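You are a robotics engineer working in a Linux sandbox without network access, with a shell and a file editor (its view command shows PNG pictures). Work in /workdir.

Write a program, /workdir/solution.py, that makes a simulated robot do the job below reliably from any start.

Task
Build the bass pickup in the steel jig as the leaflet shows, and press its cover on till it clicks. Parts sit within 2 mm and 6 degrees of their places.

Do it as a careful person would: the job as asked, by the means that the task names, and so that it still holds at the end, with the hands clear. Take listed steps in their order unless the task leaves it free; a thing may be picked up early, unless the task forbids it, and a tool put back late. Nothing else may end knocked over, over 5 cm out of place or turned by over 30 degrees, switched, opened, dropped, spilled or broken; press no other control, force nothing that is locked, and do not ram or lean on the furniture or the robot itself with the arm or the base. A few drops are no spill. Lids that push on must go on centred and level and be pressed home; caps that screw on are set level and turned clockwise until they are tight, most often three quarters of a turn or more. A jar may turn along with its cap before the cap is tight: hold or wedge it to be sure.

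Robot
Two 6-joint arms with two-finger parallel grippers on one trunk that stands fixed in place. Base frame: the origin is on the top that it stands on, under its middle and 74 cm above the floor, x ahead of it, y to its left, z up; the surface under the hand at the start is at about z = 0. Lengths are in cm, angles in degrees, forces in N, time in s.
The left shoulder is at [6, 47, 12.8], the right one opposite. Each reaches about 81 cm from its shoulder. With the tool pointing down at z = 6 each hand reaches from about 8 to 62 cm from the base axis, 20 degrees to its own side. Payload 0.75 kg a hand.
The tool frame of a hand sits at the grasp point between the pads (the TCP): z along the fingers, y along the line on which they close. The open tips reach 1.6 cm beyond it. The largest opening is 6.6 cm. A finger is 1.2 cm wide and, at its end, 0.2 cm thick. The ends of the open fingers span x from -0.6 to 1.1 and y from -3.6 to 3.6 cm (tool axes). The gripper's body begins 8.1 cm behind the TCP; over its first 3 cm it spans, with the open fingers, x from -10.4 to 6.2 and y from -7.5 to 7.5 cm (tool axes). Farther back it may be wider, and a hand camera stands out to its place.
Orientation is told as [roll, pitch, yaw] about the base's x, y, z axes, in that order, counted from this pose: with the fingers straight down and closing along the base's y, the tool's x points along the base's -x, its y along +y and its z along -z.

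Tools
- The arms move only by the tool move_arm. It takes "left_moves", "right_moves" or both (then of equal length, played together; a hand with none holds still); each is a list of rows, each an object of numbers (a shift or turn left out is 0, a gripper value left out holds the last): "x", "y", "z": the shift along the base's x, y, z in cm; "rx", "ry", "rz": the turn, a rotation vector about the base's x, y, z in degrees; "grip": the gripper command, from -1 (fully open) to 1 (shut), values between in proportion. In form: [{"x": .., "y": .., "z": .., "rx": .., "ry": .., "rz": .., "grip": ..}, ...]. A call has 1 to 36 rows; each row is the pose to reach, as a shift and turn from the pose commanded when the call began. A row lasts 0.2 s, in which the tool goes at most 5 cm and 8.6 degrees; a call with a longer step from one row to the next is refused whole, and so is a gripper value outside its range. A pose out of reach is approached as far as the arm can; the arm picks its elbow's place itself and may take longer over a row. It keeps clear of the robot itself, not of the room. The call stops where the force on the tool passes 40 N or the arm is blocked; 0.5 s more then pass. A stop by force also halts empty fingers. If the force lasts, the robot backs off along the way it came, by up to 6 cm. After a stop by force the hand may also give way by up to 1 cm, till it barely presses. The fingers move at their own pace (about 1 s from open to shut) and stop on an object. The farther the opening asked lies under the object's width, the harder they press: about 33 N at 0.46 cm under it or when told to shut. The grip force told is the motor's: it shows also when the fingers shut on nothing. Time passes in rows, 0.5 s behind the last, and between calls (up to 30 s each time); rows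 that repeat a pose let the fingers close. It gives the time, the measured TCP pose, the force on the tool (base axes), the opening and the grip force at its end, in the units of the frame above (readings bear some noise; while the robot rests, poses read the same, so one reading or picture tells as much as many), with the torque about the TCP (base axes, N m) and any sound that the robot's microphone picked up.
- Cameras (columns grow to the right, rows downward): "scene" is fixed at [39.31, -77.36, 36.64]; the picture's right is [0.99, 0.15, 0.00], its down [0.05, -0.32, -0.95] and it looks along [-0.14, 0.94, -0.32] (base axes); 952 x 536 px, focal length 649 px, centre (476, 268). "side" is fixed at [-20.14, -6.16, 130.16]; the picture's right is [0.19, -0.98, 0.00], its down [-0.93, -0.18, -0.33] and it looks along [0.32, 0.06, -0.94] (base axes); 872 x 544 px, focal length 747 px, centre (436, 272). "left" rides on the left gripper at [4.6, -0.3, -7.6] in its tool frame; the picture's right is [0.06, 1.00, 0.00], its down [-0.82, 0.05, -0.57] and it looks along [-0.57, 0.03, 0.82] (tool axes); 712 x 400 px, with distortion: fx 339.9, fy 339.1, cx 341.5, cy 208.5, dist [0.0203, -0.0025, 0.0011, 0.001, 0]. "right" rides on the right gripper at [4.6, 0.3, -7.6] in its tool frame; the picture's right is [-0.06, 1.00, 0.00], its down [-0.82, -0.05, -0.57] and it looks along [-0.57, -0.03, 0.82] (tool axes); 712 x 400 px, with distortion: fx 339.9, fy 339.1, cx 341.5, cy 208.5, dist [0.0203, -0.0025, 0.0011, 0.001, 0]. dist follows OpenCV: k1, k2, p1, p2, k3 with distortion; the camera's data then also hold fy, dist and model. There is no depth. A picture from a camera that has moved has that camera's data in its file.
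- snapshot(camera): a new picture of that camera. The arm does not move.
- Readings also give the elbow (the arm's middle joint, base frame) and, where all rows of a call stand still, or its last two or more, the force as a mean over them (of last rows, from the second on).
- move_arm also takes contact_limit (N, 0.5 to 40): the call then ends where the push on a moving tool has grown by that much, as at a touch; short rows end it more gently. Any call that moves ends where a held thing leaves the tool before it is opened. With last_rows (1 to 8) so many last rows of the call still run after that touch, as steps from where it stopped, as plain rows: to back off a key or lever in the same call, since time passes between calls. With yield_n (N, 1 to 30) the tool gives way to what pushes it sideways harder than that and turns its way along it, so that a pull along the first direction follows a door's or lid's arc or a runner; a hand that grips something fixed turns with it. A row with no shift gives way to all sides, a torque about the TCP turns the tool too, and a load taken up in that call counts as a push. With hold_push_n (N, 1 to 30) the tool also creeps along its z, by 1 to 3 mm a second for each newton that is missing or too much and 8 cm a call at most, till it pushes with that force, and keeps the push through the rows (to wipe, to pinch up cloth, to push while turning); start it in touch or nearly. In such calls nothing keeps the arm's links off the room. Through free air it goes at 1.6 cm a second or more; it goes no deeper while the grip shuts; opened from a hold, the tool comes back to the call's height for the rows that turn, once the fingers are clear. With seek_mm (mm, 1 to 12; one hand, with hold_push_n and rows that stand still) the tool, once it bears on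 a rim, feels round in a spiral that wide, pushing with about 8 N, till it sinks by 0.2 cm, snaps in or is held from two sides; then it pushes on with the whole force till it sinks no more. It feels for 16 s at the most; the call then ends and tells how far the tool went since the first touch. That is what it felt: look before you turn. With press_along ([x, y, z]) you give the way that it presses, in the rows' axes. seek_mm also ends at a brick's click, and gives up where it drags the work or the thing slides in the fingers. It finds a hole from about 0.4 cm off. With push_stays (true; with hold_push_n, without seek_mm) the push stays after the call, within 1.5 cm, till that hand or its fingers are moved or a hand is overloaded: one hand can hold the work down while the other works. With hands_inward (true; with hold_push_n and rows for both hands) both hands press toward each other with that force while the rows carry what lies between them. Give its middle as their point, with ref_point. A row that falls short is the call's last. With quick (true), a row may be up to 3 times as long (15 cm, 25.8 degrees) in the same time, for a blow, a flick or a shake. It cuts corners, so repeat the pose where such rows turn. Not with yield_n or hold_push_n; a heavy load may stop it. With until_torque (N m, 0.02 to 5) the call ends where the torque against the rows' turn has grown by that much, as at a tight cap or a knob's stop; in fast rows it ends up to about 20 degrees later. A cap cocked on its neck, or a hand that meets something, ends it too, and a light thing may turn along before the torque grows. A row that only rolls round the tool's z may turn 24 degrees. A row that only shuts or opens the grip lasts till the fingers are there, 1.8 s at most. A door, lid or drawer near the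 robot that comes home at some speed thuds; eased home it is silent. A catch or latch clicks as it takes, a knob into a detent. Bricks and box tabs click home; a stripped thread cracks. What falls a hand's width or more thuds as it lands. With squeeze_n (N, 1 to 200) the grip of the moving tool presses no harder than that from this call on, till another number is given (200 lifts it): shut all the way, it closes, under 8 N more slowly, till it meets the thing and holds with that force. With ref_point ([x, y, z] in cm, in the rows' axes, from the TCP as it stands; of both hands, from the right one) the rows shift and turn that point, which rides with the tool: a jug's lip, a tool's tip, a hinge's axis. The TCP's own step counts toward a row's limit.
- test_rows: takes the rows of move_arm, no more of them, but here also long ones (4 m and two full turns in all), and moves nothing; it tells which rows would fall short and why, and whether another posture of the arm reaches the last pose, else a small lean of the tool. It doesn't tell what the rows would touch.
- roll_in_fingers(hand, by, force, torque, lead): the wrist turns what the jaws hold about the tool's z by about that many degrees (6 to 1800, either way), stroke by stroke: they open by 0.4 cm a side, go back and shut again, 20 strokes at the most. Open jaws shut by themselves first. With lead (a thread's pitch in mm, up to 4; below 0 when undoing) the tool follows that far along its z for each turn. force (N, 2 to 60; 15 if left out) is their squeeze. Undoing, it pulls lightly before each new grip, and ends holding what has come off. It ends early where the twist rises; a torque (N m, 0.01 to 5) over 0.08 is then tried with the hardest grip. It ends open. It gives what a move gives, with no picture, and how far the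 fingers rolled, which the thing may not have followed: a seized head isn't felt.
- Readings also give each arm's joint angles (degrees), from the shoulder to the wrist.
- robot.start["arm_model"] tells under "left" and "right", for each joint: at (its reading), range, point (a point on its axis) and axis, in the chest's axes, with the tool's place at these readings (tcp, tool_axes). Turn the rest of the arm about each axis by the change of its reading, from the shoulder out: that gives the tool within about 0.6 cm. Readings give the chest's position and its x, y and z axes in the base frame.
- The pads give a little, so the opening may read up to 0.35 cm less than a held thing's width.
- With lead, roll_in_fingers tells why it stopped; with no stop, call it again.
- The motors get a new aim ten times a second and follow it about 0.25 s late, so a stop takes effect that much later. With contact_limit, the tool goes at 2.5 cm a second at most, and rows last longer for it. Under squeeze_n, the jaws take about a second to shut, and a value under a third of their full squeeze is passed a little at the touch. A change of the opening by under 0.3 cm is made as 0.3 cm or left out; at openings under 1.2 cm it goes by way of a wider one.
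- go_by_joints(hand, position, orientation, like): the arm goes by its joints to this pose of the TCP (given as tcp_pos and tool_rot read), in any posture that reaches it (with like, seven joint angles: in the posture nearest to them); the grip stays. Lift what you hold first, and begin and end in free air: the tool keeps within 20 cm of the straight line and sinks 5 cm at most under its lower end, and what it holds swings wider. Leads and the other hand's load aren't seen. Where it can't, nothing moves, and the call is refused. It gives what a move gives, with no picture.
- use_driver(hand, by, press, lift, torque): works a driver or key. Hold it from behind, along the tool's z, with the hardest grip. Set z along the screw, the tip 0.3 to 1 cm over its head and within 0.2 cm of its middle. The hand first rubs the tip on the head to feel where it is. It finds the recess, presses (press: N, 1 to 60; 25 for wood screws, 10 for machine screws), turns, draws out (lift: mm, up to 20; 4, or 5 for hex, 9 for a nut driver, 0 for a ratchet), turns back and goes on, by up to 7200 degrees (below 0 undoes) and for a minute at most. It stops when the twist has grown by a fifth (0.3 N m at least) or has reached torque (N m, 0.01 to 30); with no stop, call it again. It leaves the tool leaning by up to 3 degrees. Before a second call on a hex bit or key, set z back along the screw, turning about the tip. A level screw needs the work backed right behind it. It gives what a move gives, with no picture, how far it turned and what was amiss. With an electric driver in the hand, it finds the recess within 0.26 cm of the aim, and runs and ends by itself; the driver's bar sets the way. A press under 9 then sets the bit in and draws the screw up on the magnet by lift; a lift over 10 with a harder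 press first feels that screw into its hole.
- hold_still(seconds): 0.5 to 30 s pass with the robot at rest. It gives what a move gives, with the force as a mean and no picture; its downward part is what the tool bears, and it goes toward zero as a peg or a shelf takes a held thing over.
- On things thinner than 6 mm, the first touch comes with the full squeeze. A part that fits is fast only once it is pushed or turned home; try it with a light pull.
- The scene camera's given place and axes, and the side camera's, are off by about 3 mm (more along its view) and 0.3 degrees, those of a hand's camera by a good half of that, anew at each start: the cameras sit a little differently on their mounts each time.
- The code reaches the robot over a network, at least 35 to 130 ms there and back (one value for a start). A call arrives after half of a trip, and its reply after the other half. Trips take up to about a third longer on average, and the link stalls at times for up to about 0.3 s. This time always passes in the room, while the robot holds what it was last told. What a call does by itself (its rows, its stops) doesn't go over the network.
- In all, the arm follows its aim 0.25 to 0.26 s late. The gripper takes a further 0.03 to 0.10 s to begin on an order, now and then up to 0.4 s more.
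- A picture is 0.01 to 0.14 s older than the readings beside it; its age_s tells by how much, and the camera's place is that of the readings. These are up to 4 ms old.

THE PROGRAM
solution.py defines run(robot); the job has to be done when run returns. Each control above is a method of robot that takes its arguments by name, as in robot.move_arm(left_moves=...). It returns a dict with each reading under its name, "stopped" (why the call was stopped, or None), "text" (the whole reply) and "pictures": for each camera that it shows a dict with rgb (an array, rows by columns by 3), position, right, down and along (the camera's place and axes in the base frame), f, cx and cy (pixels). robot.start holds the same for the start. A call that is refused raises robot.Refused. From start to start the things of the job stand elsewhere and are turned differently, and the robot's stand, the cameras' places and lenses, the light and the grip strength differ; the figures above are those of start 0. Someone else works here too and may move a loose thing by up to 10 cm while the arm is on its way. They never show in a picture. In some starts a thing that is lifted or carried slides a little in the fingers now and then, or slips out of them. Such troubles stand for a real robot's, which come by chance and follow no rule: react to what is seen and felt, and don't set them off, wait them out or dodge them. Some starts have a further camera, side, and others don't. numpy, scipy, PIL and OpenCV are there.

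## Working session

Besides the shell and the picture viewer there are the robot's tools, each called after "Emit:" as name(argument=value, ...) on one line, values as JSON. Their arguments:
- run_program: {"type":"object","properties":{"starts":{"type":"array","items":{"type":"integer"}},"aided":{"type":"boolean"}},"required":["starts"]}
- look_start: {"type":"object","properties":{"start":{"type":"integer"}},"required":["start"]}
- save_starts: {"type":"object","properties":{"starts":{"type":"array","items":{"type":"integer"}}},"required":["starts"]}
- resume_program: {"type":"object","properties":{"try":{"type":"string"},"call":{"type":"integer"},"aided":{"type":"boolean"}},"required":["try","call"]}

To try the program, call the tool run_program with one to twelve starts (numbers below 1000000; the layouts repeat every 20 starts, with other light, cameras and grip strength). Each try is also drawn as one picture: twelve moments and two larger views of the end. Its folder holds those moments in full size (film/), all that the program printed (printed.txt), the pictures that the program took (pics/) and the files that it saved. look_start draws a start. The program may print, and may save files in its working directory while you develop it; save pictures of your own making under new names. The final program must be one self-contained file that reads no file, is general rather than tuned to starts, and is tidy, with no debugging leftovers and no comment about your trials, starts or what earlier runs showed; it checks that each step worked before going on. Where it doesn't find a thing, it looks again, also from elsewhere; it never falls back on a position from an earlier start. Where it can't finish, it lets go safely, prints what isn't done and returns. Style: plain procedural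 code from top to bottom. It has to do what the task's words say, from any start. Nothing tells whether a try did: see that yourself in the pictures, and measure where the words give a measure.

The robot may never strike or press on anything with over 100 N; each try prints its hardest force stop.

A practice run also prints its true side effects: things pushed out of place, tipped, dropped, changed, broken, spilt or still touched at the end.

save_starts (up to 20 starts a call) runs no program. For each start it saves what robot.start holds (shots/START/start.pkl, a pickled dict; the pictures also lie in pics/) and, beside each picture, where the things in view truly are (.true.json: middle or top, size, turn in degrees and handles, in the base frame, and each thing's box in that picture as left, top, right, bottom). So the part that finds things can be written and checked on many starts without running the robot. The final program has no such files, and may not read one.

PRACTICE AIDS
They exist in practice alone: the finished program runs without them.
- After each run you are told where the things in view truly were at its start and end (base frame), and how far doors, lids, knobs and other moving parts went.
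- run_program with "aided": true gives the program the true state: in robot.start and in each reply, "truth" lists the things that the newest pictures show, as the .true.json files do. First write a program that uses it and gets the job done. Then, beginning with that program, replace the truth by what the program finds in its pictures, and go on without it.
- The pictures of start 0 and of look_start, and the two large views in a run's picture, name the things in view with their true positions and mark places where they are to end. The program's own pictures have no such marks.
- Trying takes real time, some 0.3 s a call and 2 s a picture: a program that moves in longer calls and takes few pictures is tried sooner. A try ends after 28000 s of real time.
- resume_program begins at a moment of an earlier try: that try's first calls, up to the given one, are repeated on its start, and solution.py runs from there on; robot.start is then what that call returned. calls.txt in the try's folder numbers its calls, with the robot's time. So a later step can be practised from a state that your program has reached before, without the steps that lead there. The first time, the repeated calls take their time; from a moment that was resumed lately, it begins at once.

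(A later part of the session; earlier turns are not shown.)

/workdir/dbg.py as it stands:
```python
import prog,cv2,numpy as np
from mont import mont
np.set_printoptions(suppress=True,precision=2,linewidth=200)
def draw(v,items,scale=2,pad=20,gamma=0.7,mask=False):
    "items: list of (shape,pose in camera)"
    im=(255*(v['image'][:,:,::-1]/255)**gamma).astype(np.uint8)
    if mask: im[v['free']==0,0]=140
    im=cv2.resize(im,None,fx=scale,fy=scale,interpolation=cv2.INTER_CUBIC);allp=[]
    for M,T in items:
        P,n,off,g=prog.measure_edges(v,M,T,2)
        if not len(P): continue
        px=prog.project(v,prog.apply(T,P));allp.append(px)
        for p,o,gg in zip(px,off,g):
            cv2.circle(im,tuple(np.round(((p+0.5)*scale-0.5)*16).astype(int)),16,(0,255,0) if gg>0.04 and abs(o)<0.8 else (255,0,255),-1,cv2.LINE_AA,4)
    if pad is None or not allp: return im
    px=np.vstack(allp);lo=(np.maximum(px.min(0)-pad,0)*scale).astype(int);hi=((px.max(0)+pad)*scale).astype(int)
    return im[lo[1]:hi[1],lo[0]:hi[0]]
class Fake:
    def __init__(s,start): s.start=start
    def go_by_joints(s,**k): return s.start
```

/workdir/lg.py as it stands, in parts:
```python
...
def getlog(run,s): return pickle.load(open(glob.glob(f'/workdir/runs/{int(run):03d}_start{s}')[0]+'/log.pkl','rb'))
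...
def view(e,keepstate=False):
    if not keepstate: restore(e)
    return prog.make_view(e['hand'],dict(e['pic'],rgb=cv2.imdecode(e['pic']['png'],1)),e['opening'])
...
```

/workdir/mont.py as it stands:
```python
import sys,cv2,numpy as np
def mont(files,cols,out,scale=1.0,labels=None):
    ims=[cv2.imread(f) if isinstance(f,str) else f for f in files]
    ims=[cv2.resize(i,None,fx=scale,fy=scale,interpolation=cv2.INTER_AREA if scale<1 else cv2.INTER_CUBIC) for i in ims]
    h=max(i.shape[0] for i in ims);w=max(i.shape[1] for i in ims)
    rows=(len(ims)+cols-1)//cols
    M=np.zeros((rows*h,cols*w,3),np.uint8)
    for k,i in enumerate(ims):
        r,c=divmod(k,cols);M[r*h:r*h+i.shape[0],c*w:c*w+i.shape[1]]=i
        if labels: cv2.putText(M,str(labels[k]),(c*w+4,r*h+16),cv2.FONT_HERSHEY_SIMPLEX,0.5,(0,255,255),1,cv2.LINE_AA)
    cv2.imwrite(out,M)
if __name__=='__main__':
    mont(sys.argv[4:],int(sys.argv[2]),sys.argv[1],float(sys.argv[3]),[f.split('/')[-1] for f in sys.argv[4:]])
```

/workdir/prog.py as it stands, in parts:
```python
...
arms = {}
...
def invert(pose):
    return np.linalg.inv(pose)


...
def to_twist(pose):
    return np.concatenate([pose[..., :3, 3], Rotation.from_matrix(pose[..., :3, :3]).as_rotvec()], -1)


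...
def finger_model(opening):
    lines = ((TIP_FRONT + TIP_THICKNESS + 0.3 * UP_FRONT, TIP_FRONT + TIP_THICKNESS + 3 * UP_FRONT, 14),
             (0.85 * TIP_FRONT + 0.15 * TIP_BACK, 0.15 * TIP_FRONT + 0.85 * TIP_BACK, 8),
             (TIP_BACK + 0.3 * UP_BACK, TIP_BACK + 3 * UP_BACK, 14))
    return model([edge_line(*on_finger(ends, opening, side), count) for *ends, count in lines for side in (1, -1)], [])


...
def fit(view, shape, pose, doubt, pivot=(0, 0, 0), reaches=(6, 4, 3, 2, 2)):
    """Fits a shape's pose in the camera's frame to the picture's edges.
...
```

```bash
cd /workdir; cat parts/p5*.py parts/p6*.py
```

```text
# ---------------------------------------------------------------- planning

CRUISE = 5.6
GRIP_DEPTH = {"plate": 0.45, "bar": 0.4, "coil": 0.4, "pole": 0.45, "cover": 0.9}
GRIP_SPOTS = {"plate": {-4.0: 0, 4.0: 0.5}, "bar": {0.0: 0}, "coil": {-1.0: 0, 0.5: 0.2, -2.5: 0.5, 2.5: 0.9},
              "pole": {0.0: 0}, "cover": {-1.0: 0, 0.5: 0.2, -2.5: 0.6, 2.5: 0.9}}
GAP_TO_TAKE, GAP_TO_LET_GO = 1.1, 0.5


def gripper_points(opening):
    """Points on the fingers, and on the rest of the gripper, in the tool frame."""
    up, across, outer, side = grid([0, 0.4, 0.8, 1.3, 2, 3, 4.5], [0, 0.5, 1], [0, 1], [1, -1])
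    fingers = np.c_[(1 - across) * (TIP_BACK[0] - 0.42 * up) + across * (TIP_FRONT[0] + 0.2 * up),
                    side * (opening / 2 + outer * (0.22 + 0.42 * up)), 1.6 - up]
    rest = np.array([[2.9, opening / 2 + 3.2, -4], [-2.5, opening / 2 + 3.2, -4], [3, 7.5, -8.1], [-4.3, 7.5, -8.1],
                     [-7, 5, -8.6], [-10.5, 4, -9.1], [-11.4, 4, -11.8], [5.3, 2.5, -7.4], [6.2, 2.5, -8.7]])
    return fingers, np.vstack([rest, rest * [1, -1, 1], rest * [1, 0, 1]])


def obstacles(skip):
    """Everything on the table but one thing, as poses with boxes."""
    boxes = [(pose, block(0, 0, *half, -1, BOARD)) for pose, half in state["boards"]]
    if "jig" in state:
        boxes.append((jig_pose(), block(0, 0, 7.2, 4.5, -1, 2)))
    posed = [(thing["kind"], thing["pose"]) for thing in state["things"] if thing is not skip]
    for kind, pose in posed + [(part["kind"], jig_pose() @ part["pose"]) for part in state["built"]]:
        boxes += [(pose, box) for box in MODELS[kind]["blocks"]]
    return boxes


def leaflet_room(points):
    return (state["leaflet"] + LEAFLET_LEAN * points[..., 2] - points[..., 0]) / np.hypot(1, LEAFLET_LEAN)


def room_around(tools, opening, skip=None):
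    """How much free room the gripper has at each of some poses."""
    fingers, rest = gripper_points(opening)
    points = apply(tools, np.vstack([fingers, rest]))
    room = np.minimum(points[..., 2], leaflet_room(points) - 0.5)
    room = np.minimum(room, np.hypot(points[..., 0], points[..., 1]) - 5.5)
    low, high = points.reshape(-1, 3).min(0), points.reshape(-1, 3).max(0)
    for pose, box in obstacles(skip):
        corners = apply(pose, block_corners(np.array(box)))
        if np.all(corners.min(0) < high + 2) and np.all(corners.max(0) > low - 2):
            local = apply(invert(pose), points)
            room = np.minimum(room, np.maximum(box[:3] - local, local - box[3:]).max(-1))
    return np.minimum(room[..., :len(fingers)].min(-1), room[..., len(fingers):].min(-1) - 0.7)


def posture_cost(hand, tools):
    """Grows as the joints near their limits at a pose or just above it, and is endless beyond them."""
    cost = 0
    for lift in (0, 2.5):
        q = joints_for(hand, shift(z=lift) @ tools)
        room = np.minimum(q - JOINT_LOW, JOINT_HIGH - q) / [2.5, 8, 28, 20, 8, 10]
        cost = cost + np.where(room.min(-1) > 0, (np.clip(1 - room, 0, 1) ** 2).sum(-1), np.inf)
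    return cost


def crowding_cost(room):
    return np.where(room > 0.08, np.clip(1 - room / 0.7, 0, 1) ** 2 * 2, np.inf)


def spins(kind):
    return np.arange(0, 360, 15 if kind == "pole" else 180)


def grasp_pose(kind, spin, spot, pitch, roll):
    """The tool's pose in the frame of the part that it pinches."""
    return (turn(2, spin) @ shift(spot, 0, SIZE[kind][2] - GRIP_DEPTH[kind]) @ turn(0, roll) @ turn(1, pitch)
            @ TOOL_DOWN @ shift(*-PINCH))


def plan_placing(hand, kind, grasp, seat):
    """The cost of the best way to bring a held part to its seat, and the turn of the part about the seat for it."""
    spin, lean = grid(spins(kind), [0] if kind == "pole" else [0, 2.5, 5])
    level = shift(*-seat[:3, 3]) @ seat
    turns = invert(level) @ turn(1, lean) @ level @ turn(2, spin)
    tools = seat @ turns @ grasp
    room = room_around(shift(z=0.7) @ tools, SIZE[kind][1] + GAP_TO_LET_GO)
    cost = posture_cost(hand, tools) + 0.3 * crowding_cost(room) + (lean / 3.5) ** 2
    if kind == "pole":
        cost += 0.4 * (tools[:, :3, 1] @ seat[:3, 0]) ** 2
    return cost.min(), turns[cost.argmin()]


def plan_grasp(thing, seat, keep=None):
    """The best hand and grasp for taking a thing to its seat. A kept plan is left only for a much better one."""
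    kind, plans = thing["kind"], []
    spots, pitches = GRIP_SPOTS[kind], np.arange(-32, 33, 8)
    spin, spot, pitch, roll = grid(spins(kind), list(spots), pitches, [0] if kind == "pole" else [0, -5, 5, -10, 10])
    grasps = grasp_pose(kind, spin, spot, pitch, roll)
    tools = thing["pose"] @ grasps
    opening = min(SIZE[kind][1] + GAP_TO_TAKE, WIDEST)
    cost = (np.array([spots[at] for at in spot]) + ((pitch - 2) / 26) ** 2 + (roll / 6) ** 2
            + crowding_cost(np.minimum(room_around(tools, opening, thing), room_around(tools, SIZE[kind][1], thing))))
    for hand in SIDE:
        total = cost + posture_cost(hand, tools)
        for at in spots:
            for angle in pitches:
                chosen = (spot == at) & (pitch == angle)
                if np.isfinite(total[chosen]).any():
                    total[chosen] += plan_placing(hand, kind, grasp_pose(kind, 0, at, angle, 0), seat)[0]
        total += 0.4 * (hand != state.get("working", hand)) + 0.5 * (tools[:, 1, 3] * SIDE[hand] < -20)
        if keep and keep[0] == hand:
            total -= 0.8 * np.exp(-(np.linalg.norm(to_twist(invert(keep[1]) @ tools)[:, 3:], axis=1) / 0.25) ** 2)
        plans.append((total.min(), hand, grasps[total.argmin()]))
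    cost, hand, grasp = min(plans, key=lambda plan: plan[0])
    if not np.isfinite(cost):
        raise Trouble("neither hand can take the %s where it lies" % kind)
    return hand, grasp


def raised(tools, points):
    """The poses lifted until the gripper and its load pass over the table's things and clear of the leaflet."""
    points = apply(tools, points)
    lift = np.maximum(CRUISE - points[..., 2], (1.2 - leaflet_room(points)) * np.hypot(1, LEAFLET_LEAN) / LEAFLET_LEAN)
    return shift(z=np.clip(lift.max(-1), 0, 22)) @ tools


def within_limits(q):
    return np.clip(q, JOINT_LOW, JOINT_HIGH)


def travel(hand, goal, opening=None, load=None):
    """Lifts the tool, takes it across by its joints and lowers it to a pose."""
    points = np.vstack(gripper_points(max(opening or 0, read_opening(hand))) + (() if load is None else (load,)))
    start = tool_now(hand)
    ends = within_limits(joints_for(hand, raised(np.array([start, goal]), points)))
    length = np.linalg.norm(to_twist(invert(start) @ goal)[:3])
    count = int(max(length / 3.8, abs(ends[1] - ends[0]).max() / 6)) + 2
    across = raised(tool_pose(hand, np.linspace(*ends, count + 1)), points)
    ramp = lambda low, high, shares: [shift(*(high - low)[:3, 3] * share) @ low for share in shares]
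    rise = ramp(start, across[0], (0.15, 0.5)) if across[0][2, 3] > start[2, 3] + 0.5 else []
    sink = ramp(goal, across[-1], (0.5, 0.15, 0)) if across[-1][2, 3] > goal[2, 3] + 0.5 else [goal]
    follow(hand, within_limits(joints_for(hand, np.array(rise + list(across) + sink))), opening, learn=0.3)


def viewpoint(x, y, z, pitch, yaw=0):
    return shift(x, y, z) @ turn(2, yaw) @ turn(1, pitch) @ TOOL_DOWN


def park(hand):
    travel(hand, viewpoint(20, 41 * SIDE[hand], 22, 20))


def take_turn(hand):
    """Makes room for one hand by parking the other."""
    if state.get("working", hand) != hand:
        park(state["working"])
    state["working"] = hand


# ---------------------------------------------------------------- looking around

NEEDED = {"cover": 1, "plate": 1, "coil": 2, "bar": 2, "pole": 8}
LANES = {"left": (36, 23, 10), "right": (-30, -18, -6)}


def sweep(hand, rows, aside=0, yaw=0):
    """Takes pictures of one side of the table from some rows of viewpoints."""
    take_turn(hand)
    views, lanes = [], LANES[hand]
    for x in rows:
        for y in lanes:
            travel(hand, viewpoint(x, y + aside * SIDE[hand], 20, 30 if x < 20 else 25, yaw), WIDEST)
            views.append(look(hand))
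        lanes = lanes[::-1]
    return views


def study_jig(hand):
    """Looks at the jig from several sides, which tells the errors of this arm."""
    take_turn(hand)
    sightings = 0
    pitch, back, aside = grid([-20, -5, 10, 25], [-2, 0, 2], [-4, 0, 4])
    for yaw, height, liked in ((0, 13, 25), (90, 9, 10), (130, 12, -5), (-90, 9, -5), (-45, 11, 10)):
        tools = shift(*state["jig"][:2]) @ turn(2, yaw * SIDE[hand]) @ viewpoint(back + 2 - 0.14 * pitch, aside, height, pitch)
        cost = (posture_cost(hand, tools) + ((pitch - liked) / 25) ** 2 + (back / 4) ** 2 + (aside / 5) ** 2
                + np.where(room_around(tools, WIDEST) > 2.5, 0, np.inf))
        if np.isfinite(cost.min()):
            travel(hand, tools[cost.argmin()], WIDEST)
            view = look(hand)
            sight_fingers(view)
            sightings += sight_jig(view)
    if sightings < 2:
        raise Trouble("the %s camera cannot make out the jig" % hand)


def survey():
    """Finds the jig, calibrates both arms on it and maps the table."""
    for hand in SIDE:
        park(hand)
    views = []
    for aside in (0, -6):
        for hand in SIDE:
            views += sweep(hand, (14 - aside, 30), aside)
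            sight_fingers(views[-1])
            for view in views[-6:]:
                sight_jig(view)
        if "jig" in state:
            break
    else:
        raise Trouble("the jig is nowhere to be seen")
    map_table(views)
    for hand in ("right", "left"):
        take_turn(hand)
        if state["leaflet"] > 44:
            views += sweep(hand, (state["leaflet"] - 8,) if state["leaflet"] < 54 else (46,))
        study_jig(hand)
    map_table(views)
    for kind in NEEDED:
        for view in views:
            notice(view, [kind])


def search(kind, attempt):
    """Looks over the table again, from new places, until a part of this kind shows."""
    usual = "right" if kind in ("pole", "cover") else "left"
    far = min(state["leaflet"] - 6, 46)
    for hand in sorted(SIDE, key=lambda hand: hand != usual):
        for x in np.linspace(14 + 3 * (attempt % 2), max(far, 28), 3):
            for view in sweep(hand, (x,), (-5, 4, 0)[attempt % 3], (20, -20)[attempt % 2]):
                notice(view, NEEDED)
            if any(thing["kind"] == kind for thing in state["things"]):
                return
```

```bash
cd /workdir; cat parts/p7*.py; cat harness.py lg.py sv.py build.py solution.py; ls runs
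```

```text
# ---------------------------------------------------------------- building

POCKET_FLOOR = 1.8
ENTRY = {"plate": 0.2, "bar": 0.2, "coil": 0.8, "pole": 1.3, "cover": 2.3}


def built(kind):
    return [part["pose"] for part in state["built"] if part["kind"] == kind]


def seat_of(kind, number):
    """Where a part belongs, in the jig's frame, given how the parts under it were seen to sit."""
    if kind == "plate":
        return shift(z=POCKET_FLOOR)
    if kind == "pole":
        return built("coil")[number // 4] @ shift(x=HOLES[number % 4])
    if kind == "cover":
        return built("plate")[0] @ shift(z=0.3)
    return built("plate")[0] @ shift(0, ROWS[number], 0.2 if kind == "bar" else 1.0)


def moved_model(shape, pose):
    edges = shape["edges"]
    corners = [apply(pose, block_corners(box)) for box in shape["blocks"]]
    return model([np.c_[apply(pose, edges[:, :3]), edges[:, 3:6] @ pose[:3, :3].T, edges[:, 6:]]],
                 [[*points.min(0), *points.max(0)] for points in corners])


def work_model(extra_blocks=()):
    """The jig with all that is built in it."""
    shapes = [MODELS["jig"]] + [moved_model(MODELS[part["kind"]], part["pose"]) for part in state["built"]]
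    edges = np.vstack([shape["edges"] for shape in shapes])
    return model([edges[edges[:, 2] > 1.95]], np.vstack([shape["blocks"] for shape in shapes] + list(extra_blocks)))


def outline(kind, pose):
    return apply(pose, block_corners(np.array(block(0, 0, SIZE[kind][0] / 2, SIZE[kind][1] / 2, 0, SIZE[kind][2]))))


def see_work(view, kind, pose):
    """The jig's pose in the camera's frame, leaving out a part whose pose there is given."""
    view, expected = without(view, [outline(kind, pose)], 5), invert(camera_pose(view)) @ jig_pose()
    shape, doubt = work_model(), [0.2, 0.2, 0.1, 0.006, 0.006, 0.01]
    match = max([fit(view, shape, expected, doubt), locate(view, shape, [expected], doubt, 14, 2)], key=merit)
    if match["share"] < 0.35 or match["count"] < 15:
        raise Trouble("the work in the jig cannot be made out")
    return match["pose"]


def see_held(view, kind, grasp):
    """Measures how a part sits in the fingers: the tool's pose in the part's frame."""
    mount = camera_mount(view["hand"])
    expected, doubt = invert(grasp @ mount), [0.2, 0.1, 0.15, 0.03, 0.03, 0.03]
    if kind == "pole":
        doubt = [0.2, 0.2, 0.08, 0.02, 0.02, 0.01]
    poses = [expected @ turn(1, pitch) for pitch in ((0,) if kind == "pole" else (0, -6, 6))]
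    match = max([fit(view, MODELS[kind], expected, doubt), locate(view, MODELS[kind], poses, doubt, 24, 3)], key=merit)
    if match["share"] < 0.45:
        raise Trouble("the %s cannot be made out in the fingers" % kind)
    return invert(mount @ match["pose"])


def holds(hand, kind):
    return -0.45 < read_opening(hand) - SIZE[kind][1] < 0.3


def forget(thing):
    state["things"] = [other for other in state["things"] if other is not thing]


def see_again(view, thing):
    """Refits a loose thing in a close view. Returns how far it is from where it was taken to be."""
    kind, camera, before = thing["kind"], camera_pose(view), middle_of(thing)
    expected = invert(camera) @ thing["pose"]
    doubt = [0.5, 0.5, 0.35, 0.02, 0.02, 0.01] if kind == "pole" else [0.5, 0.5, 0.4, 0.1, 0.1, 0.08]
    match = locate(view, MODELS[kind], [expected], doubt, int(300 / expected[2, 3]), 2)
    if match["share"] < 0.6 or match["count"] < 0.3 * len(MODELS[kind]["edges"]):
        return np.inf
    update(thing, camera @ match["pose"], spread_of(view, match))
    return np.linalg.norm(middle_of(thing) - before)


def pick_up(thing, seat):
    """Goes to a thing, looks at it from closer and closer and takes it. Returns the hand and its grasp."""
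    kind, kept = thing["kind"], None
    opening = min(SIZE[kind][1] + GAP_TO_TAKE, WIDEST)
    for _ in range(3):
        hand, grasp = plan_grasp(thing, seat, kept)
        tool = thing["pose"] @ grasp
        if kept and kept[0] == hand and np.linalg.norm(to_twist(invert(kept[1]) @ tool) * [1, 1, 1, 5, 5, 5]) < 2.5:
            break
        kept = hand, tool
        take_turn(hand)
        travel(hand, shift(z=6) @ tool, WIDEST)
        view = look(hand)
        if see_again(view, thing) > 2:
            forget(thing)
            notice(view, NEEDED)
            raise Trouble("the %s is not where it was" % kind)
        notice(view, [other for other in NEEDED if other != kind or kind == "pole"])
    for _ in range(3):
        glide(hand, thing["pose"] @ shift(z=1.8) @ grasp, max(opening, 3.4))
        change = see_again(look(hand), thing)
        if change < 0.5:
            break
        if change > 2:
            glide(hand, shift(z=5) @ tool_now(hand), WIDEST)
            forget(thing)
            notice(look(hand), NEEDED)
            raise Trouble("the %s is not where it was" % kind)
    set_opening(hand, opening, 2)
    glide(hand, thing["pose"] @ shift(z=0.7) @ grasp)
    glide(hand, thing["pose"] @ grasp, pace=0.5)
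    settle(hand, thing["pose"] @ grasp, PINCH, 0.09, 0.09, 4)
    reached = invert(thing["pose"]) @ tool_now(hand)
    grasp = reached @ shift(y=(invert(reached) @ grasp)[1, 3])
    set_opening(hand, 0)
    if not holds(hand, kind):
        set_opening(hand, opening)
        glide(hand, shift(z=4) @ tool_now(hand))
        raise Trouble("the fingers missed the %s" % kind)
    forget(thing)
    return hand, grasp


def line_up(hand, kind, grasp, seat):
    """Brings a held part just over its seat by what the camera shows. Returns the grasp and the part's goal."""
    load = outline(kind, invert(grasp))
    way = plan_placing(hand, kind, grasp, jig_pose() @ seat)[1]
    travel(hand, shift(z=ENTRY[kind] + 1.2) @ jig_pose() @ seat @ way @ grasp, load=load)
    for attempt in range(6):
        view = look(hand)
        if not holds(hand, kind):
            raise Trouble("the %s slipped out of the fingers" % kind)
        grasp = see_held(view, kind, grasp)
        work = camera_pose(view) @ see_work(view, kind, invert(grasp @ camera_mount(hand)))
        state["work"] = jig_pose() @ invert(work)
        goal = work @ seat @ way
        hover = shift(z=ENTRY[kind] + 0.25) @ goal
        miss = to_twist(invert(hover) @ tool_now(hand) @ invert(grasp))
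        if np.hypot(*miss[:2]) + abs(miss[5]) * (SIZE[kind][0] - 1) / 2 < 0.05 + 0.008 * attempt and abs(miss[2]) < 0.15:
            break
        if np.linalg.norm(miss[:3]) > 0.3:
            glide(hand, hover @ grasp, pace=0.6)
        settle(hand, hover @ grasp, invert(grasp)[:3, 3])
    return grasp, goal


def lower_in(hand, kind, grasp, goal):
    """Lowers a held part as far as the fingers have room. Returns whether it went in."""
    lifts = np.arange(0, 0.75, 0.04)
    tool = shift(z=lifts) @ goal @ grasp
    free = room_around(state["work"] @ tool, SIZE[kind][1] + GAP_TO_LET_GO) > 0.1
    lift = lifts[np.argmax(free)] if free.any() else lifts[-1]
    glide(hand, shift(z=lift) @ goal @ grasp, pace=0.35)
    return (tool_now(hand) @ invert(grasp))[2, 3] - goal[2, 3] < max(lift + 0.25, ENTRY[kind] - 0.3)


def inspect(hand, kind, seat):
    """Measures how a part sits, in the frame of its seat. Returns None if it is not there."""
    view = look(hand)
    work = see_work(view, kind, invert(camera_pose(view)) @ jig_pose() @ seat)
    shape = model([MODELS[kind]["edges"]], np.vstack([MODELS[kind]["blocks"], moved_model(work_model(), invert(seat))["blocks"]]))
    doubt = [0.3, 0.3, 0.3, 0.02, 0.02, 0.01] if kind == "pole" else [0.3, 0.3, 0.3, 0.06, 0.06, 0.06]
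    match = max([fit(view, shape, work @ seat, doubt), locate(view, shape, [work @ seat], doubt, 16, 2)], key=merit)
    return invert(work @ seat) @ match["pose"] if match["share"] > 0.5 else None


def fit_part(kind, number):
    """Takes a loose part of this kind and puts it in its seat."""
    seat = seat_of(kind, number)
    thing = max((thing for thing in state["things"] if thing["kind"] == kind), key=lambda thing: thing["merit"])
    hand, grasp = pick_up(thing, jig_pose() @ seat)
    for _ in range(3):
        grasp, goal = line_up(hand, kind, grasp, seat)
        if lower_in(hand, kind, grasp, goal):
            break
    set_opening(hand, min(SIZE[kind][1] + GAP_TO_LET_GO, WIDEST))
    glide(hand, shift(z=3.5) @ tool_now(hand))
    set_opening(hand, WIDEST)
    error = inspect(hand, kind, seat)
    if error is None:
        raise Trouble("the %s is not in its seat" % kind)
    state["built"].append({"kind": kind, "pose": seat @ shift(*error[:2, 3]) @ turn(2, heading(error))})


def run(robot):
    wake(robot)
    survey()
    for kind in ("plate", "bar", "coil", "pole", "cover"):
        for number in range(NEEDED[kind]):
            for attempt in range(2):
                try:
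                    fit_part(kind, number)
                    break
                except Trouble as trouble:
                    print(trouble)
            else:
                return
"dev only: logs what prog does"
import sys,time,pickle,copy,traceback;sys.path.insert(0,'/workdir')
import numpy as np,prog
np.set_printoptions(suppress=True,precision=2,linewidth=200)
LOG=[];CALLS=[0];LINES=[]
def say(*a): LINES.append('%4.0f #%d v%d '%(prog.state['reply']['time'],CALLS[0],len(LOG)-1)+' '.join(str(x) for x in a))
def snap_state(): return copy.deepcopy(({k:v for k,v in prog.state.items() if k not in('robot','reply')},prog.arms))
def wrap(name,after=None,before=None):
    if not hasattr(prog,name): return
    f=getattr(prog,name)
    def g(*a,**k):
        if before: before(*a,**k)
        try: r=f(*a,**k)
        except prog.Trouble as e:
            if not getattr(e,'said',0): say('TROUBLE in',name,e);e.said=1
            raise
        if after: after(r,*a,**k)
        return r
    setattr(prog,name,g)
class Proxy:
    def __init__(s,r): s.r=r;s.start=r.start;s.Refused=r.Refused
    def __getattr__(s,n):
        f=getattr(s.r,n)
        def g(**k):
            CALLS[0]+=1;r=f(**k)
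            if n=='snapshot':
                h=k['camera'];p=dict(r['pictures'][h]);import cv2
                p['png']=cv2.imencode('.png',p.pop('rgb'),[cv2.IMWRITE_PNG_COMPRESSION,1])[1]
                LOG.append(dict(hand=h,pic=p,opening=prog.read_opening(h) if h in prog.SIDE else 0,state=snap_state(),fits=[],truth=r.get('truth'),call=CALLS[0],by=sys._getframe(2).f_code.co_name))
            elif r.get('stopped') or 'click' in r['text'].lower() or 'thud' in r['text'].lower() or 'sound' in r['text'].lower():
                say('REPLY',n,r.get('stopped'),[l for l in r['text'].split('\n') if 'sound' in l.lower() or 'click' in l.lower() or 'thud' in l.lower()])
            return r
        return g
def tw(T):
    t=prog.to_twist(T);return 'mm %s deg %s'%(np.round(t[:3]*10,1),np.round(np.degrees(t[3:]),1))
def setup():
    def fitted(r,view,shape,*a,**k):
        if LOG and sys._getframe(2).f_code.co_name not in('spot_parts',): LOG[-1]['last']=(shape,r)
    best={}
    def mer(r,m): best.setdefault('l',[]).append((r,m['share'],m['count']))
    wrap('merit',mer)
    def b():
        l=best.get('l',[(0,0,0)]);m=max(l);return 'share %.2f n %d'%m[1:]
    def clr(*a,**k): best.clear()
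    def keep(tag,shape,pose): LOG[-1]['fits'].append((tag,shape,pose))
    wrap('see_work',lambda r,v,*a:(keep('work',prog.work_model(),r),say('  work',tw(prog.invert(prog.jig_pose())@prog.camera_pose(v)@r),b())),clr)
    wrap('see_held',lambda r,v,k,g:(keep('held',prog.MODELS[k],prog.invert(r@prog.camera_mount(v['hand']))),say('  held',tw(g@prog.invert(r)),b(),'w',v['opening'])),clr)
    wrap('see_again',lambda r,v,t:(keep('again',prog.MODELS[t['kind']],prog.invert(prog.camera_pose(v))@t['pose']),say('  again %.2f'%r,prog.middle_of(t),'tilt %.1f'%prog.tilt(t['pose']),b())),clr)
    wrap('settle',lambda r,*a,**k:say('  settle mm',np.round(r[:3]*10,2),np.round(np.degrees(r[3:]),1)))
    wrap('pick_up',lambda r,t,*a:say(' picked',r[0],'w',prog.read_opening(r[0]),'pinch',(r[1]@[*prog.PINCH,1])[:3],'axis',r[1][:3,2],'q',prog.read_joints(r[0]).round(0)))
    wrap('lower_in',lambda r,h,k,g,goal:say(' lowered',r,tw(prog.invert(goal)@prog.tool_now(h)@prog.invert(g)),'F',prog.state['reply'][h+'_force']))
    wrap('inspect',lambda r,h,k,s,*a:(r is not None and keep('insp',prog.MODELS[k],LOG[-1]['fits'][-1][2]@s@r),say(' inspect',k,None if r is None else tw(r),b())))
    def check(k,n):
        say('PART',k,n);pickle.dump(snap_state(),open('ck_%d.pkl'%CALLS[0],'wb'))
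    wrap('fit_part',None,check)
    wrap('survey',lambda r:say('survey jig',prog.state['jig'],'leaflet',prog.state['leaflet'],[(k,sum(t['kind']==k for t in prog.state['things'])) for k in prog.NEEDED],[len(prog.arms[h]['jig sightings']) for h in prog.SIDE]))
    for n in ('line_up','glide','travel','send','plan_grasp'): wrap(n)
def go(robot,body=None):
    setup();t=time.time()
    try: (body or prog.run)(Proxy(robot))
    except Exception: print(traceback.format_exc()[-900:])
    open('log.txt','w').write('\n'.join(LINES)+'\n');pickle.dump(LOG,open('log.pkl','wb'))
    print('end t',prog.state['reply']['time'],'real',round(time.time()-t),'built',len(prog.state['built']))
import sys;sys.path.insert(0,'/workdir')
import pickle,glob,cv2,numpy as np,prog
from dbg import *
def getlog(run,s): return pickle.load(open(glob.glob(f'/workdir/runs/{int(run):03d}_start{s}')[0]+'/log.pkl','rb'))
def restore(e):
    import copy
    st,ar=copy.deepcopy(e['state']);prog.state.clear();prog.state.update(st);prog.arms.clear();prog.arms.update(ar)
def view(e,keepstate=False):
    if not keepstate: restore(e)
    return prog.make_view(e['hand'],dict(e['pic'],rgb=cv2.imdecode(e['pic']['png'],1)),e['opening'])
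if __name__=='__main__':
    L=getlog(sys.argv[1],sys.argv[2]);ks=[int(k) for k in sys.argv[4:]];sc=float(sys.argv[3])
    ims=[draw(view(L[k]),[(f[1],f[2]) for f in L[k]['fits']],scale=sc,pad=None) for k in ks]
    mont(ims,max(1,int(1600/(712*sc))),'/workdir/tmp/v.png',1,ks)
import sys;sys.path.insert(0,'/workdir')
import pickle,json,glob,cv2,numpy as np
import prog
from prog import *
from dbg import *
NAME={'base plate':'plate','ferrite bar':'bar','wound coil':'coil','pole piece':'pole','pickup cover':'cover'}
def truth(s):
    best=[]
    for f in glob.glob(f'/workdir/shots/{s%20}/pics/*.true.json'):
        for t in json.load(open(f))['things']:
            if not any(t['name']==b['name'] and np.linalg.norm(np.subtract(t['centre'],b['centre']))<0.3 for b in best): best.append(t)
    return best
def load(s,run='020'):
    st,out=pickle.load(open(f'/workdir/runs/{run}_start{s}/o.pkl','rb'))
    wake(Fake(st))
    return st,[make_view(*o) for o in out]
import glob
open('/workdir/prog.py','w').write(''.join(open(f).read() for f in sorted(glob.glob('/workdir/parts/p*.py'))).rstrip()+'\n')
import sys;sys.path.insert(0,'/workdir')
import harness
def run(robot): harness.go(robot)
002_start0
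003_start19
004_start0
005_start15
005_start16
006_start15
006_start16
007_start15
008_start16
009_start6
010_start0
011_start0
012_start0
013_start0
014_start0
015_start0
016_start0
017_start0
018_start0
019_start0
020_start10
020_start13
020_start14
020_start3
020_start6
020_start8
021_start0
021_start9
```

View /workdir/start0/pics/000_scene.png

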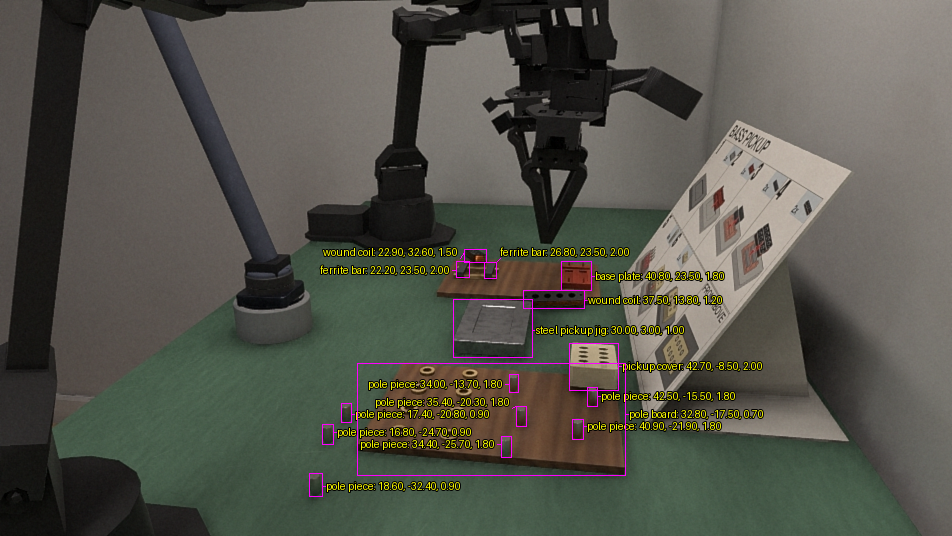

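```bash
cd /workdir; cat dbg.py; cat t9.py; head -60 runs/021_start0/log.txt
```

```text
import prog,cv2,numpy as np
from mont import mont
np.set_printoptions(suppress=True,precision=2,linewidth=200)
def draw(v,items,scale=2,pad=20,gamma=0.7,mask=False):
    "items: list of (shape,pose in camera)"
    im=(255*(v['image'][:,:,::-1]/255)**gamma).astype(np.uint8)
    if mask: im[v['free']==0,0]=140
    im=cv2.resize(im,None,fx=scale,fy=scale,interpolation=cv2.INTER_CUBIC);allp=[]
    for M,T in items:
        P,n,off,g=prog.measure_edges(v,M,T,2)
        if not len(P): continue
        px=prog.project(v,prog.apply(T,P));allp.append(px)
        for p,o,gg in zip(px,off,g):
            cv2.circle(im,tuple(np.round(((p+0.5)*scale-0.5)*16).astype(int)),16,(0,255,0) if gg>0.04 and abs(o)<0.8 else (255,0,255),-1,cv2.LINE_AA,4)
    if pad is None or not allp: return im
    px=np.vstack(allp);lo=(np.maximum(px.min(0)-pad,0)*scale).astype(int);hi=((px.max(0)+pad)*scale).astype(int)
    return im[lo[1]:hi[1],lo[0]:hi[0]]
class Fake:
    def __init__(s,start): s.start=start
    def go_by_joints(s,**k): return s.start
# replay the survey of a logged run and compare with the truth
from lg import *
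from sv import *
import time
def replay(run,s):
    L=getlog(run,s);wake(Fake(pickle.load(open(f'/workdir/shots/{s%20}/start.pkl','rb'))))
    for h in SIDE: arms[h]['mount']=L[0]['state'][1][h]['mount']
    V=[];n=0
    for e in L:
        if e['by'] not in('sweep','study_jig') or e['state'][0]['things']: break
        v=view(e,True);n+=1
        if e['by']=='study_jig' or n%6==0: sight_fingers(v)
        sight_jig(v)
        if e['by']=='sweep': V.append(v)
    map_table(V);return L,V
def report(s):
    T=[t for t in truth(s) if t['name'] in NAME];used=set()
    for th in state['things']:
        m=apply(th['pose'],[[0,0,0.9 if th['kind']=='plate' else SIZE[th['kind']][2]/2]])[0]
        d,i=min([(np.linalg.norm(m-t['centre']),i) for i,t in enumerate(T) if NAME[t['name']]==th['kind']])
        if d<2: used.add(i)
        print('   ',th['kind'],m-T[i]['centre'] if d<2 else ('FALSE',m),'tilt',round(float(tilt(th['pose']))),T[i]['tilt'],'merit %.2f'%th['merit'])
    print('   missed',[(t['name'],t['centre'],t['tilt']) for i,t in enumerate(T) if i not in used])
if __name__=='__main__':
    for s in map(int,sys.argv[2:]):
        L,V=replay(sys.argv[1],s);print(s,state['jig'],state['leaflet'])
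        for h in SIDE: print('  ',h,arms[h]['errors'][:8],arms[h]['errors'][8:11],arms[h]['errors'][14:17])
        for k in NEEDED:
            for v in V: notice(v,[k])
        report(s)
 141 #74 v27 survey jig [29.63  2.79 89.74] leaflet 47.5 [('cover', 1), ('plate', 1), ('coil', 4), ('bar', 10), ('pole', 8)] [6, 6]
 141 #74 v27 PART plate 0
 160 #76 v28   again 0.17 [40.78 23.15  1.44] tilt 1.0 share 0.87 n 195
 164 #78 v29   again 0.09 [40.83 23.1   1.48] tilt 1.0 share 0.75 n 195
 177 #85 v29   settle mm [-1.16  0.86 -5.4 ] [ 0.4  0.7 -0.2]
 179 #86 v29  picked left w 4.55 pinch [ 3.91 -0.01  1.09] axis [-0.01 -0.01 -1.  ] q [ 29.  18. 106.   4.  55. -63.]
 183 #88 v30   held mm [-0.7  1.7  0.9] deg [ 0.6 -0.6  1.2] share 0.74 n 189 w 4.55
 183 #88 v30   work mm [-2.9 -0.8  1. ] deg [-0.1  0.3  0.1] share 0.93 n 61
 190 #93 v30   settle mm [-0.27 -0.06  0.39] [-0.  -0.1  0. ]
 190 #94 v31   held mm [ 0. -0.  0.] deg [-0.  -0.1  0. ] share 0.73 n 189 w 4.55
 190 #94 v31   work mm [-3.3 -0.9  0.6] deg [-0.1  0.3  0.1] share 0.82 n 72
 193 #95 v31  lowered False mm [-0.4 -0.4  3.9] deg [-0.   0.   0.1] F [-0.3, -0.2, 6.9]
 196 #97 v32   held mm [-0.2  0.  -0.3] deg [-0.  0.  0.] share 0.74 n 188 w 4.55
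 196 #97 v32   work mm [-3.  -0.9  0.7] deg [-0.1  0.3  0.1] share 0.95 n 61
 198 #98 v32   settle mm [ 0.06 -0.33  0.04] [0.  0.  0.1]
 198 #99 v33   held mm [ 0.1 -0.   0.2] deg [-0.5 -0.1  0. ] share 0.80 n 188 w 4.55
 198 #99 v33   work mm [-3.  -0.7  0.8] deg [-0.1  0.3  0.1] share 0.78 n 73
 201 #100 v33  lowered False mm [ 0.2 -0.3  3.6] deg [-0.2  0.   0. ] F [0.6, -0.2, 6.2]
 204 #102 v34   held mm [ 0.1 -0.   0.1] deg [ 0.1 -0.1  0. ] share 0.77 n 188 w 4.55
 204 #102 v34   work mm [-3.1 -0.4  0.6] deg [-0.   0.3  0.1] share 0.97 n 60
 208 #104 v34   settle mm [-0.15 -0.1   0.34] [ 0. -0. -0.]
 208 #105 v35   held mm [0.1 0.  0.1] deg [ 0.4 -0.  -0. ] share 0.78 n 188 w 4.55
 208 #105 v35   work mm [-2.9 -0.7  0.9] deg [-0.   0.4 -0.1] share 0.73 n 70
 210 #106 v35  lowered False mm [-0.4 -0.2  3.8] deg [0.1 0.1 0.1] F [5.5, -7.0, 10.3]
 216 #110 v36   work mm [-3.2 -0.5  0.6] deg [-0.   0.4  0.1] share 1.00 n 71
 216 #110 v36  inspect plate mm [ 0.2 -1.5  2. ] deg [-3.2  0.1 -1.1] share 1.00 n 71
 216 #110 v36 PART bar 0
 220 #112 v37   again 0.19 [22.01 23.12  1.78] tilt 8.3 share 0.79 n 75
 223 #114 v38   again 0.20 [22.04 23.07  1.98] tilt 8.8 share 0.85 n 75
 235 #121 v38   settle mm [-0.55  0.59 -1.56] [0.3 0.3 0. ]
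 237 #122 v38  picked left w 1.08 pinch [-0.06 -0.01  0.56] axis [-0.01 -0.01 -1.  ] q [ 50.   4. 127.  13.  55. -48.]
 242 #124 v39   held mm [-0.2  3.1  0.7] deg [-0.   6.2 -0.8] share 0.91 n 46 w 1.08
 242 #124 v39   work mm [0.  0.3 0.4] deg [-0.1  0.   0.3] share 0.55 n 99
 257 #132 v39   settle mm [-1.27 -1.65 -3.37] [-0.2  0.1 -0.2]
 257 #133 v40   held mm [ 0.1 -0.3 -0.5] deg [-0.  -5.4  0.8] share 0.89 n 47 w 1.08
 257 #133 v40   work mm [ 3.3  0.5 -0.6] deg [-0.1 -0.1 -0.1] share 0.45 n 99
 273 #141 v40   settle mm [-0.21  0.62 -3.19] [ 0.3  0.1 -0. ]
 273 #142 v41   held mm [-0.2  0.1  1.7] deg [-0.2  6.1 -0.4] share 0.93 n 47 w 1.08
 273 #142 v41   work mm [-1.6  0.1  0.8] deg [0.  0.5 0.3] share 0.57 n 90
 288 #150 v41   settle mm [-0.26  1.23 -4.11] [0.5 0.2 0.1]
 288 #151 v42   held mm [-0.1 -0.1 -0.4] deg [ 0.1 -0.5  0. ] share 0.90 n 47 w 1.08
 288 #151 v42   work mm [-1.   0.1 -0. ] deg [-0.1  0.2  0.3] share 0.55 n 98
 304 #159 v42   settle mm [-0.07  0.51 -4.4 ] [ 0.4  0.2 -0. ]
 304 #160 v43   held mm [ 0.  -0.1 -0.7] deg [ 0.1 -0.3  0.2] share 0.94 n 47 w 1.08
 304 #160 v43   work mm [-1.1  0.2  0.2] deg [-0.   0.2  0.2] share 0.59 n 94
 319 #168 v43   settle mm [-0.5   0.73 -3.74] [ 0.2  0.2 -0.1]
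 319 #169 v44   held mm [ 0.1 -0.  -0.4] deg [ 0.1 -5.1  0.2] share 0.80 n 46 w 1.08
 319 #169 v44   work mm [-0.9  0.2  0.3] deg [0.  0.3 0.3] share 0.56 n 98
 334 #177 v44   settle mm [-0.36  0.84 -2.63] [ 0.4  0.1 -0.1]
 337 #178 v44  lowered False mm [-1.  -0.5  7.1] deg [-0.2  0.6  0. ] F [-0.3, -3.0, 8.9]
 340 #180 v45   held mm [0.2 0.2 1.8] deg [-0.2  6.5 -0.6] share 0.86 n 47 w 1.08
 340 #180 v45   work mm [-1.6  0.2  0.5] deg [-0.   0.4  0.2] share 0.61 n 89
 356 #188 v45   settle mm [ 0.82  1.03 -4.77] [0.3 0.2 0.1]
 356 #189 v46   held mm [-0.1 -0.1 -0.1] deg [ 0.  -0.3  0.2] share 0.89 n 47 w 1.08
 356 #189 v46   work mm [-0.9  0.1  0.2] deg [-0.1  0.1  0.2] share 0.56 n 91
 371 #197 v46   settle mm [-0.57 -0.1  -4.86] [ 0.2  0.1 -0.1]
 371 #198 v47   held mm [ 0.2 -0.1 -2.1] deg [ 0.  -1.3  0.4] share 0.91 n 47 w 1.08
 371 #198 v47   work mm [ 3.9  0.1 -0.5] deg [-0.1 -0.   0.1] share 0.59 n 92
 386 #206 v47   settle mm [-0.72  0.2  -3.43] [0.4 0.2 0.2]
 386 #207 v48   held mm [0.1 0.  1.2] deg [-0.   0.5 -0.2] share 0.87 n 47 w 1.08
```

```bash
cd /workdir; python3 build.py; cat > t10.py <<'E'
from lg import *
from prog import *
np.set_printoptions(suppress=True,precision=2,linewidth=200)
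L=getlog(sys.argv[1],sys.argv[2])
ims=[];ks=[]
for k,e in enumerate(L[:32]):
    if e['by'] not in('study_jig','sweep'): continue
    v=view(e)
    o=dict(v,free=np.ones_like(v['free']))
    m=fit(o,finger_model(v['opening']),invert(arms[v['hand']]['mount']),[0.3,0.3,0.4,0.005,0.005,0.005],reaches=(14,10,6,4,3,2,2))
    print(k,e['by'],e['hand'],e['opening'],'share %.2f n %d'%(m['share'],m['count']),to_twist(m['pose']@arms[v['hand']]['mount'])[:3], arms[v['hand']]['errors'][14:17],len(arms[v['hand']]['finger sightings']))
    if e['hand']==sys.argv[3] and e['by']=='study_jig' and len(ims)<2: ims.append(draw(v,[(finger_model(v['opening']),m['pose'])],scale=2,pad=None));ks.append(k)
mont(ims,1,'/workdir/tmp/v.png',1,ks)
E
python3 t10.py 21 0 left
```

```text
0 sweep left 6.6 share 0.83 n 72 [-0.12  0.14 -0.31] [0. 0. 0.] 0
1 sweep left 6.6 share 0.77 n 72 [-0.1   0.15 -0.36] [0. 0. 0.] 0
2 sweep left 6.6 share 0.80 n 72 [-0.08  0.16 -0.41] [0. 0. 0.] 0
3 sweep left 6.6 share 0.60 n 72 [ 0.01  0.25 -0.73] [0. 0. 0.] 0
4 sweep left 6.6 share 0.59 n 72 [ 0.02  0.26 -0.74] [0. 0. 0.] 0
5 sweep left 6.6 share 0.53 n 72 [ 0.    0.26 -0.72] [0. 0. 0.] 0
6 sweep right 6.6 share 0.99 n 72 [ 0.21 -0.21 -0.09] [0. 0. 0.] 0
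7 sweep right 6.6 share 1.00 n 72 [ 0.2  -0.21 -0.09] [0. 0. 0.] 0
8 sweep right 6.6 share 1.00 n 72 [ 0.21 -0.22 -0.09] [0. 0. 0.] 0
9 sweep right 6.6 share 1.00 n 72 [ 0.21 -0.21 -0.09] [0. 0. 0.] 0
10 sweep right 6.6 share 0.55 n 72 [ 0.08 -0.35  0.47] [0. 0. 0.] 0
11 sweep right 6.6 share 1.00 n 72 [ 0.2  -0.21 -0.09] [0. 0. 0.] 0
12 sweep right 6.6 share 1.00 n 72 [ 0.2  -0.21 -0.09] [-0.2   0.21  0.09] 1
13 sweep right 6.6 share 0.86 n 72 [ 0.24 -0.19 -0.08] [-0.2   0.21  0.09] 1
14 sweep right 6.6 share 1.00 n 72 [ 0.21 -0.21 -0.09] [-0.2   0.21  0.09] 1
15 study_jig right 6.6 share 1.00 n 72 [ 0.21 -0.21 -0.09] [-0.2   0.21  0.09] 1
16 study_jig right 6.6 share 0.73 n 72 [ 0.1  -0.35  0.43] [-0.2   0.22  0.09] 2
17 study_jig right 6.6 share 0.59 n 72 [ 0.14 -0.29  0.25] [-0.21  0.2   0.09] 3
18 study_jig right 6.6 share 0.99 n 72 [ 0.21 -0.21 -0.09] [-0.21  0.2   0.09] 4
19 study_jig right 6.6 share 0.66 n 72 [ 0.11 -0.33  0.38] [-0.22  0.21  0.09] 5
20 sweep left 6.6 share 0.56 n 72 [ 0.01  0.26 -0.72] [ 0.   -0.23  0.7 ] 1
21 sweep left 6.6 share 0.51 n 72 [ 0.18  0.1  -0.14] [ 0.   -0.23  0.7 ] 1
22 sweep left 6.6 share 0.76 n 72 [-0.1   0.14 -0.35] [ 0.   -0.23  0.7 ] 1
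23 study_jig left 6.6 share 0.99 n 72 [-0.3  -0.07  0.27] [ 0.   -0.23  0.7 ] 1
24 study_jig left 6.6 share 0.77 n 72 [-0.1   0.15 -0.36] [ 0.02 -0.24  0.68] 2
25 study_jig left 6.6 share 0.53 n 72 [-0.01  0.21 -0.71] [ 0.02 -0.24  0.68] 3
26 study_jig left 6.6 share 0.50 n 72 [ 0.   -0.04  0.21] [-0.03 -0.22  0.71] 4
27 study_jig left 6.6 share 0.64 n 72 [-0.    0.23 -0.71] [-0.05 -0.23  0.72] 5
```

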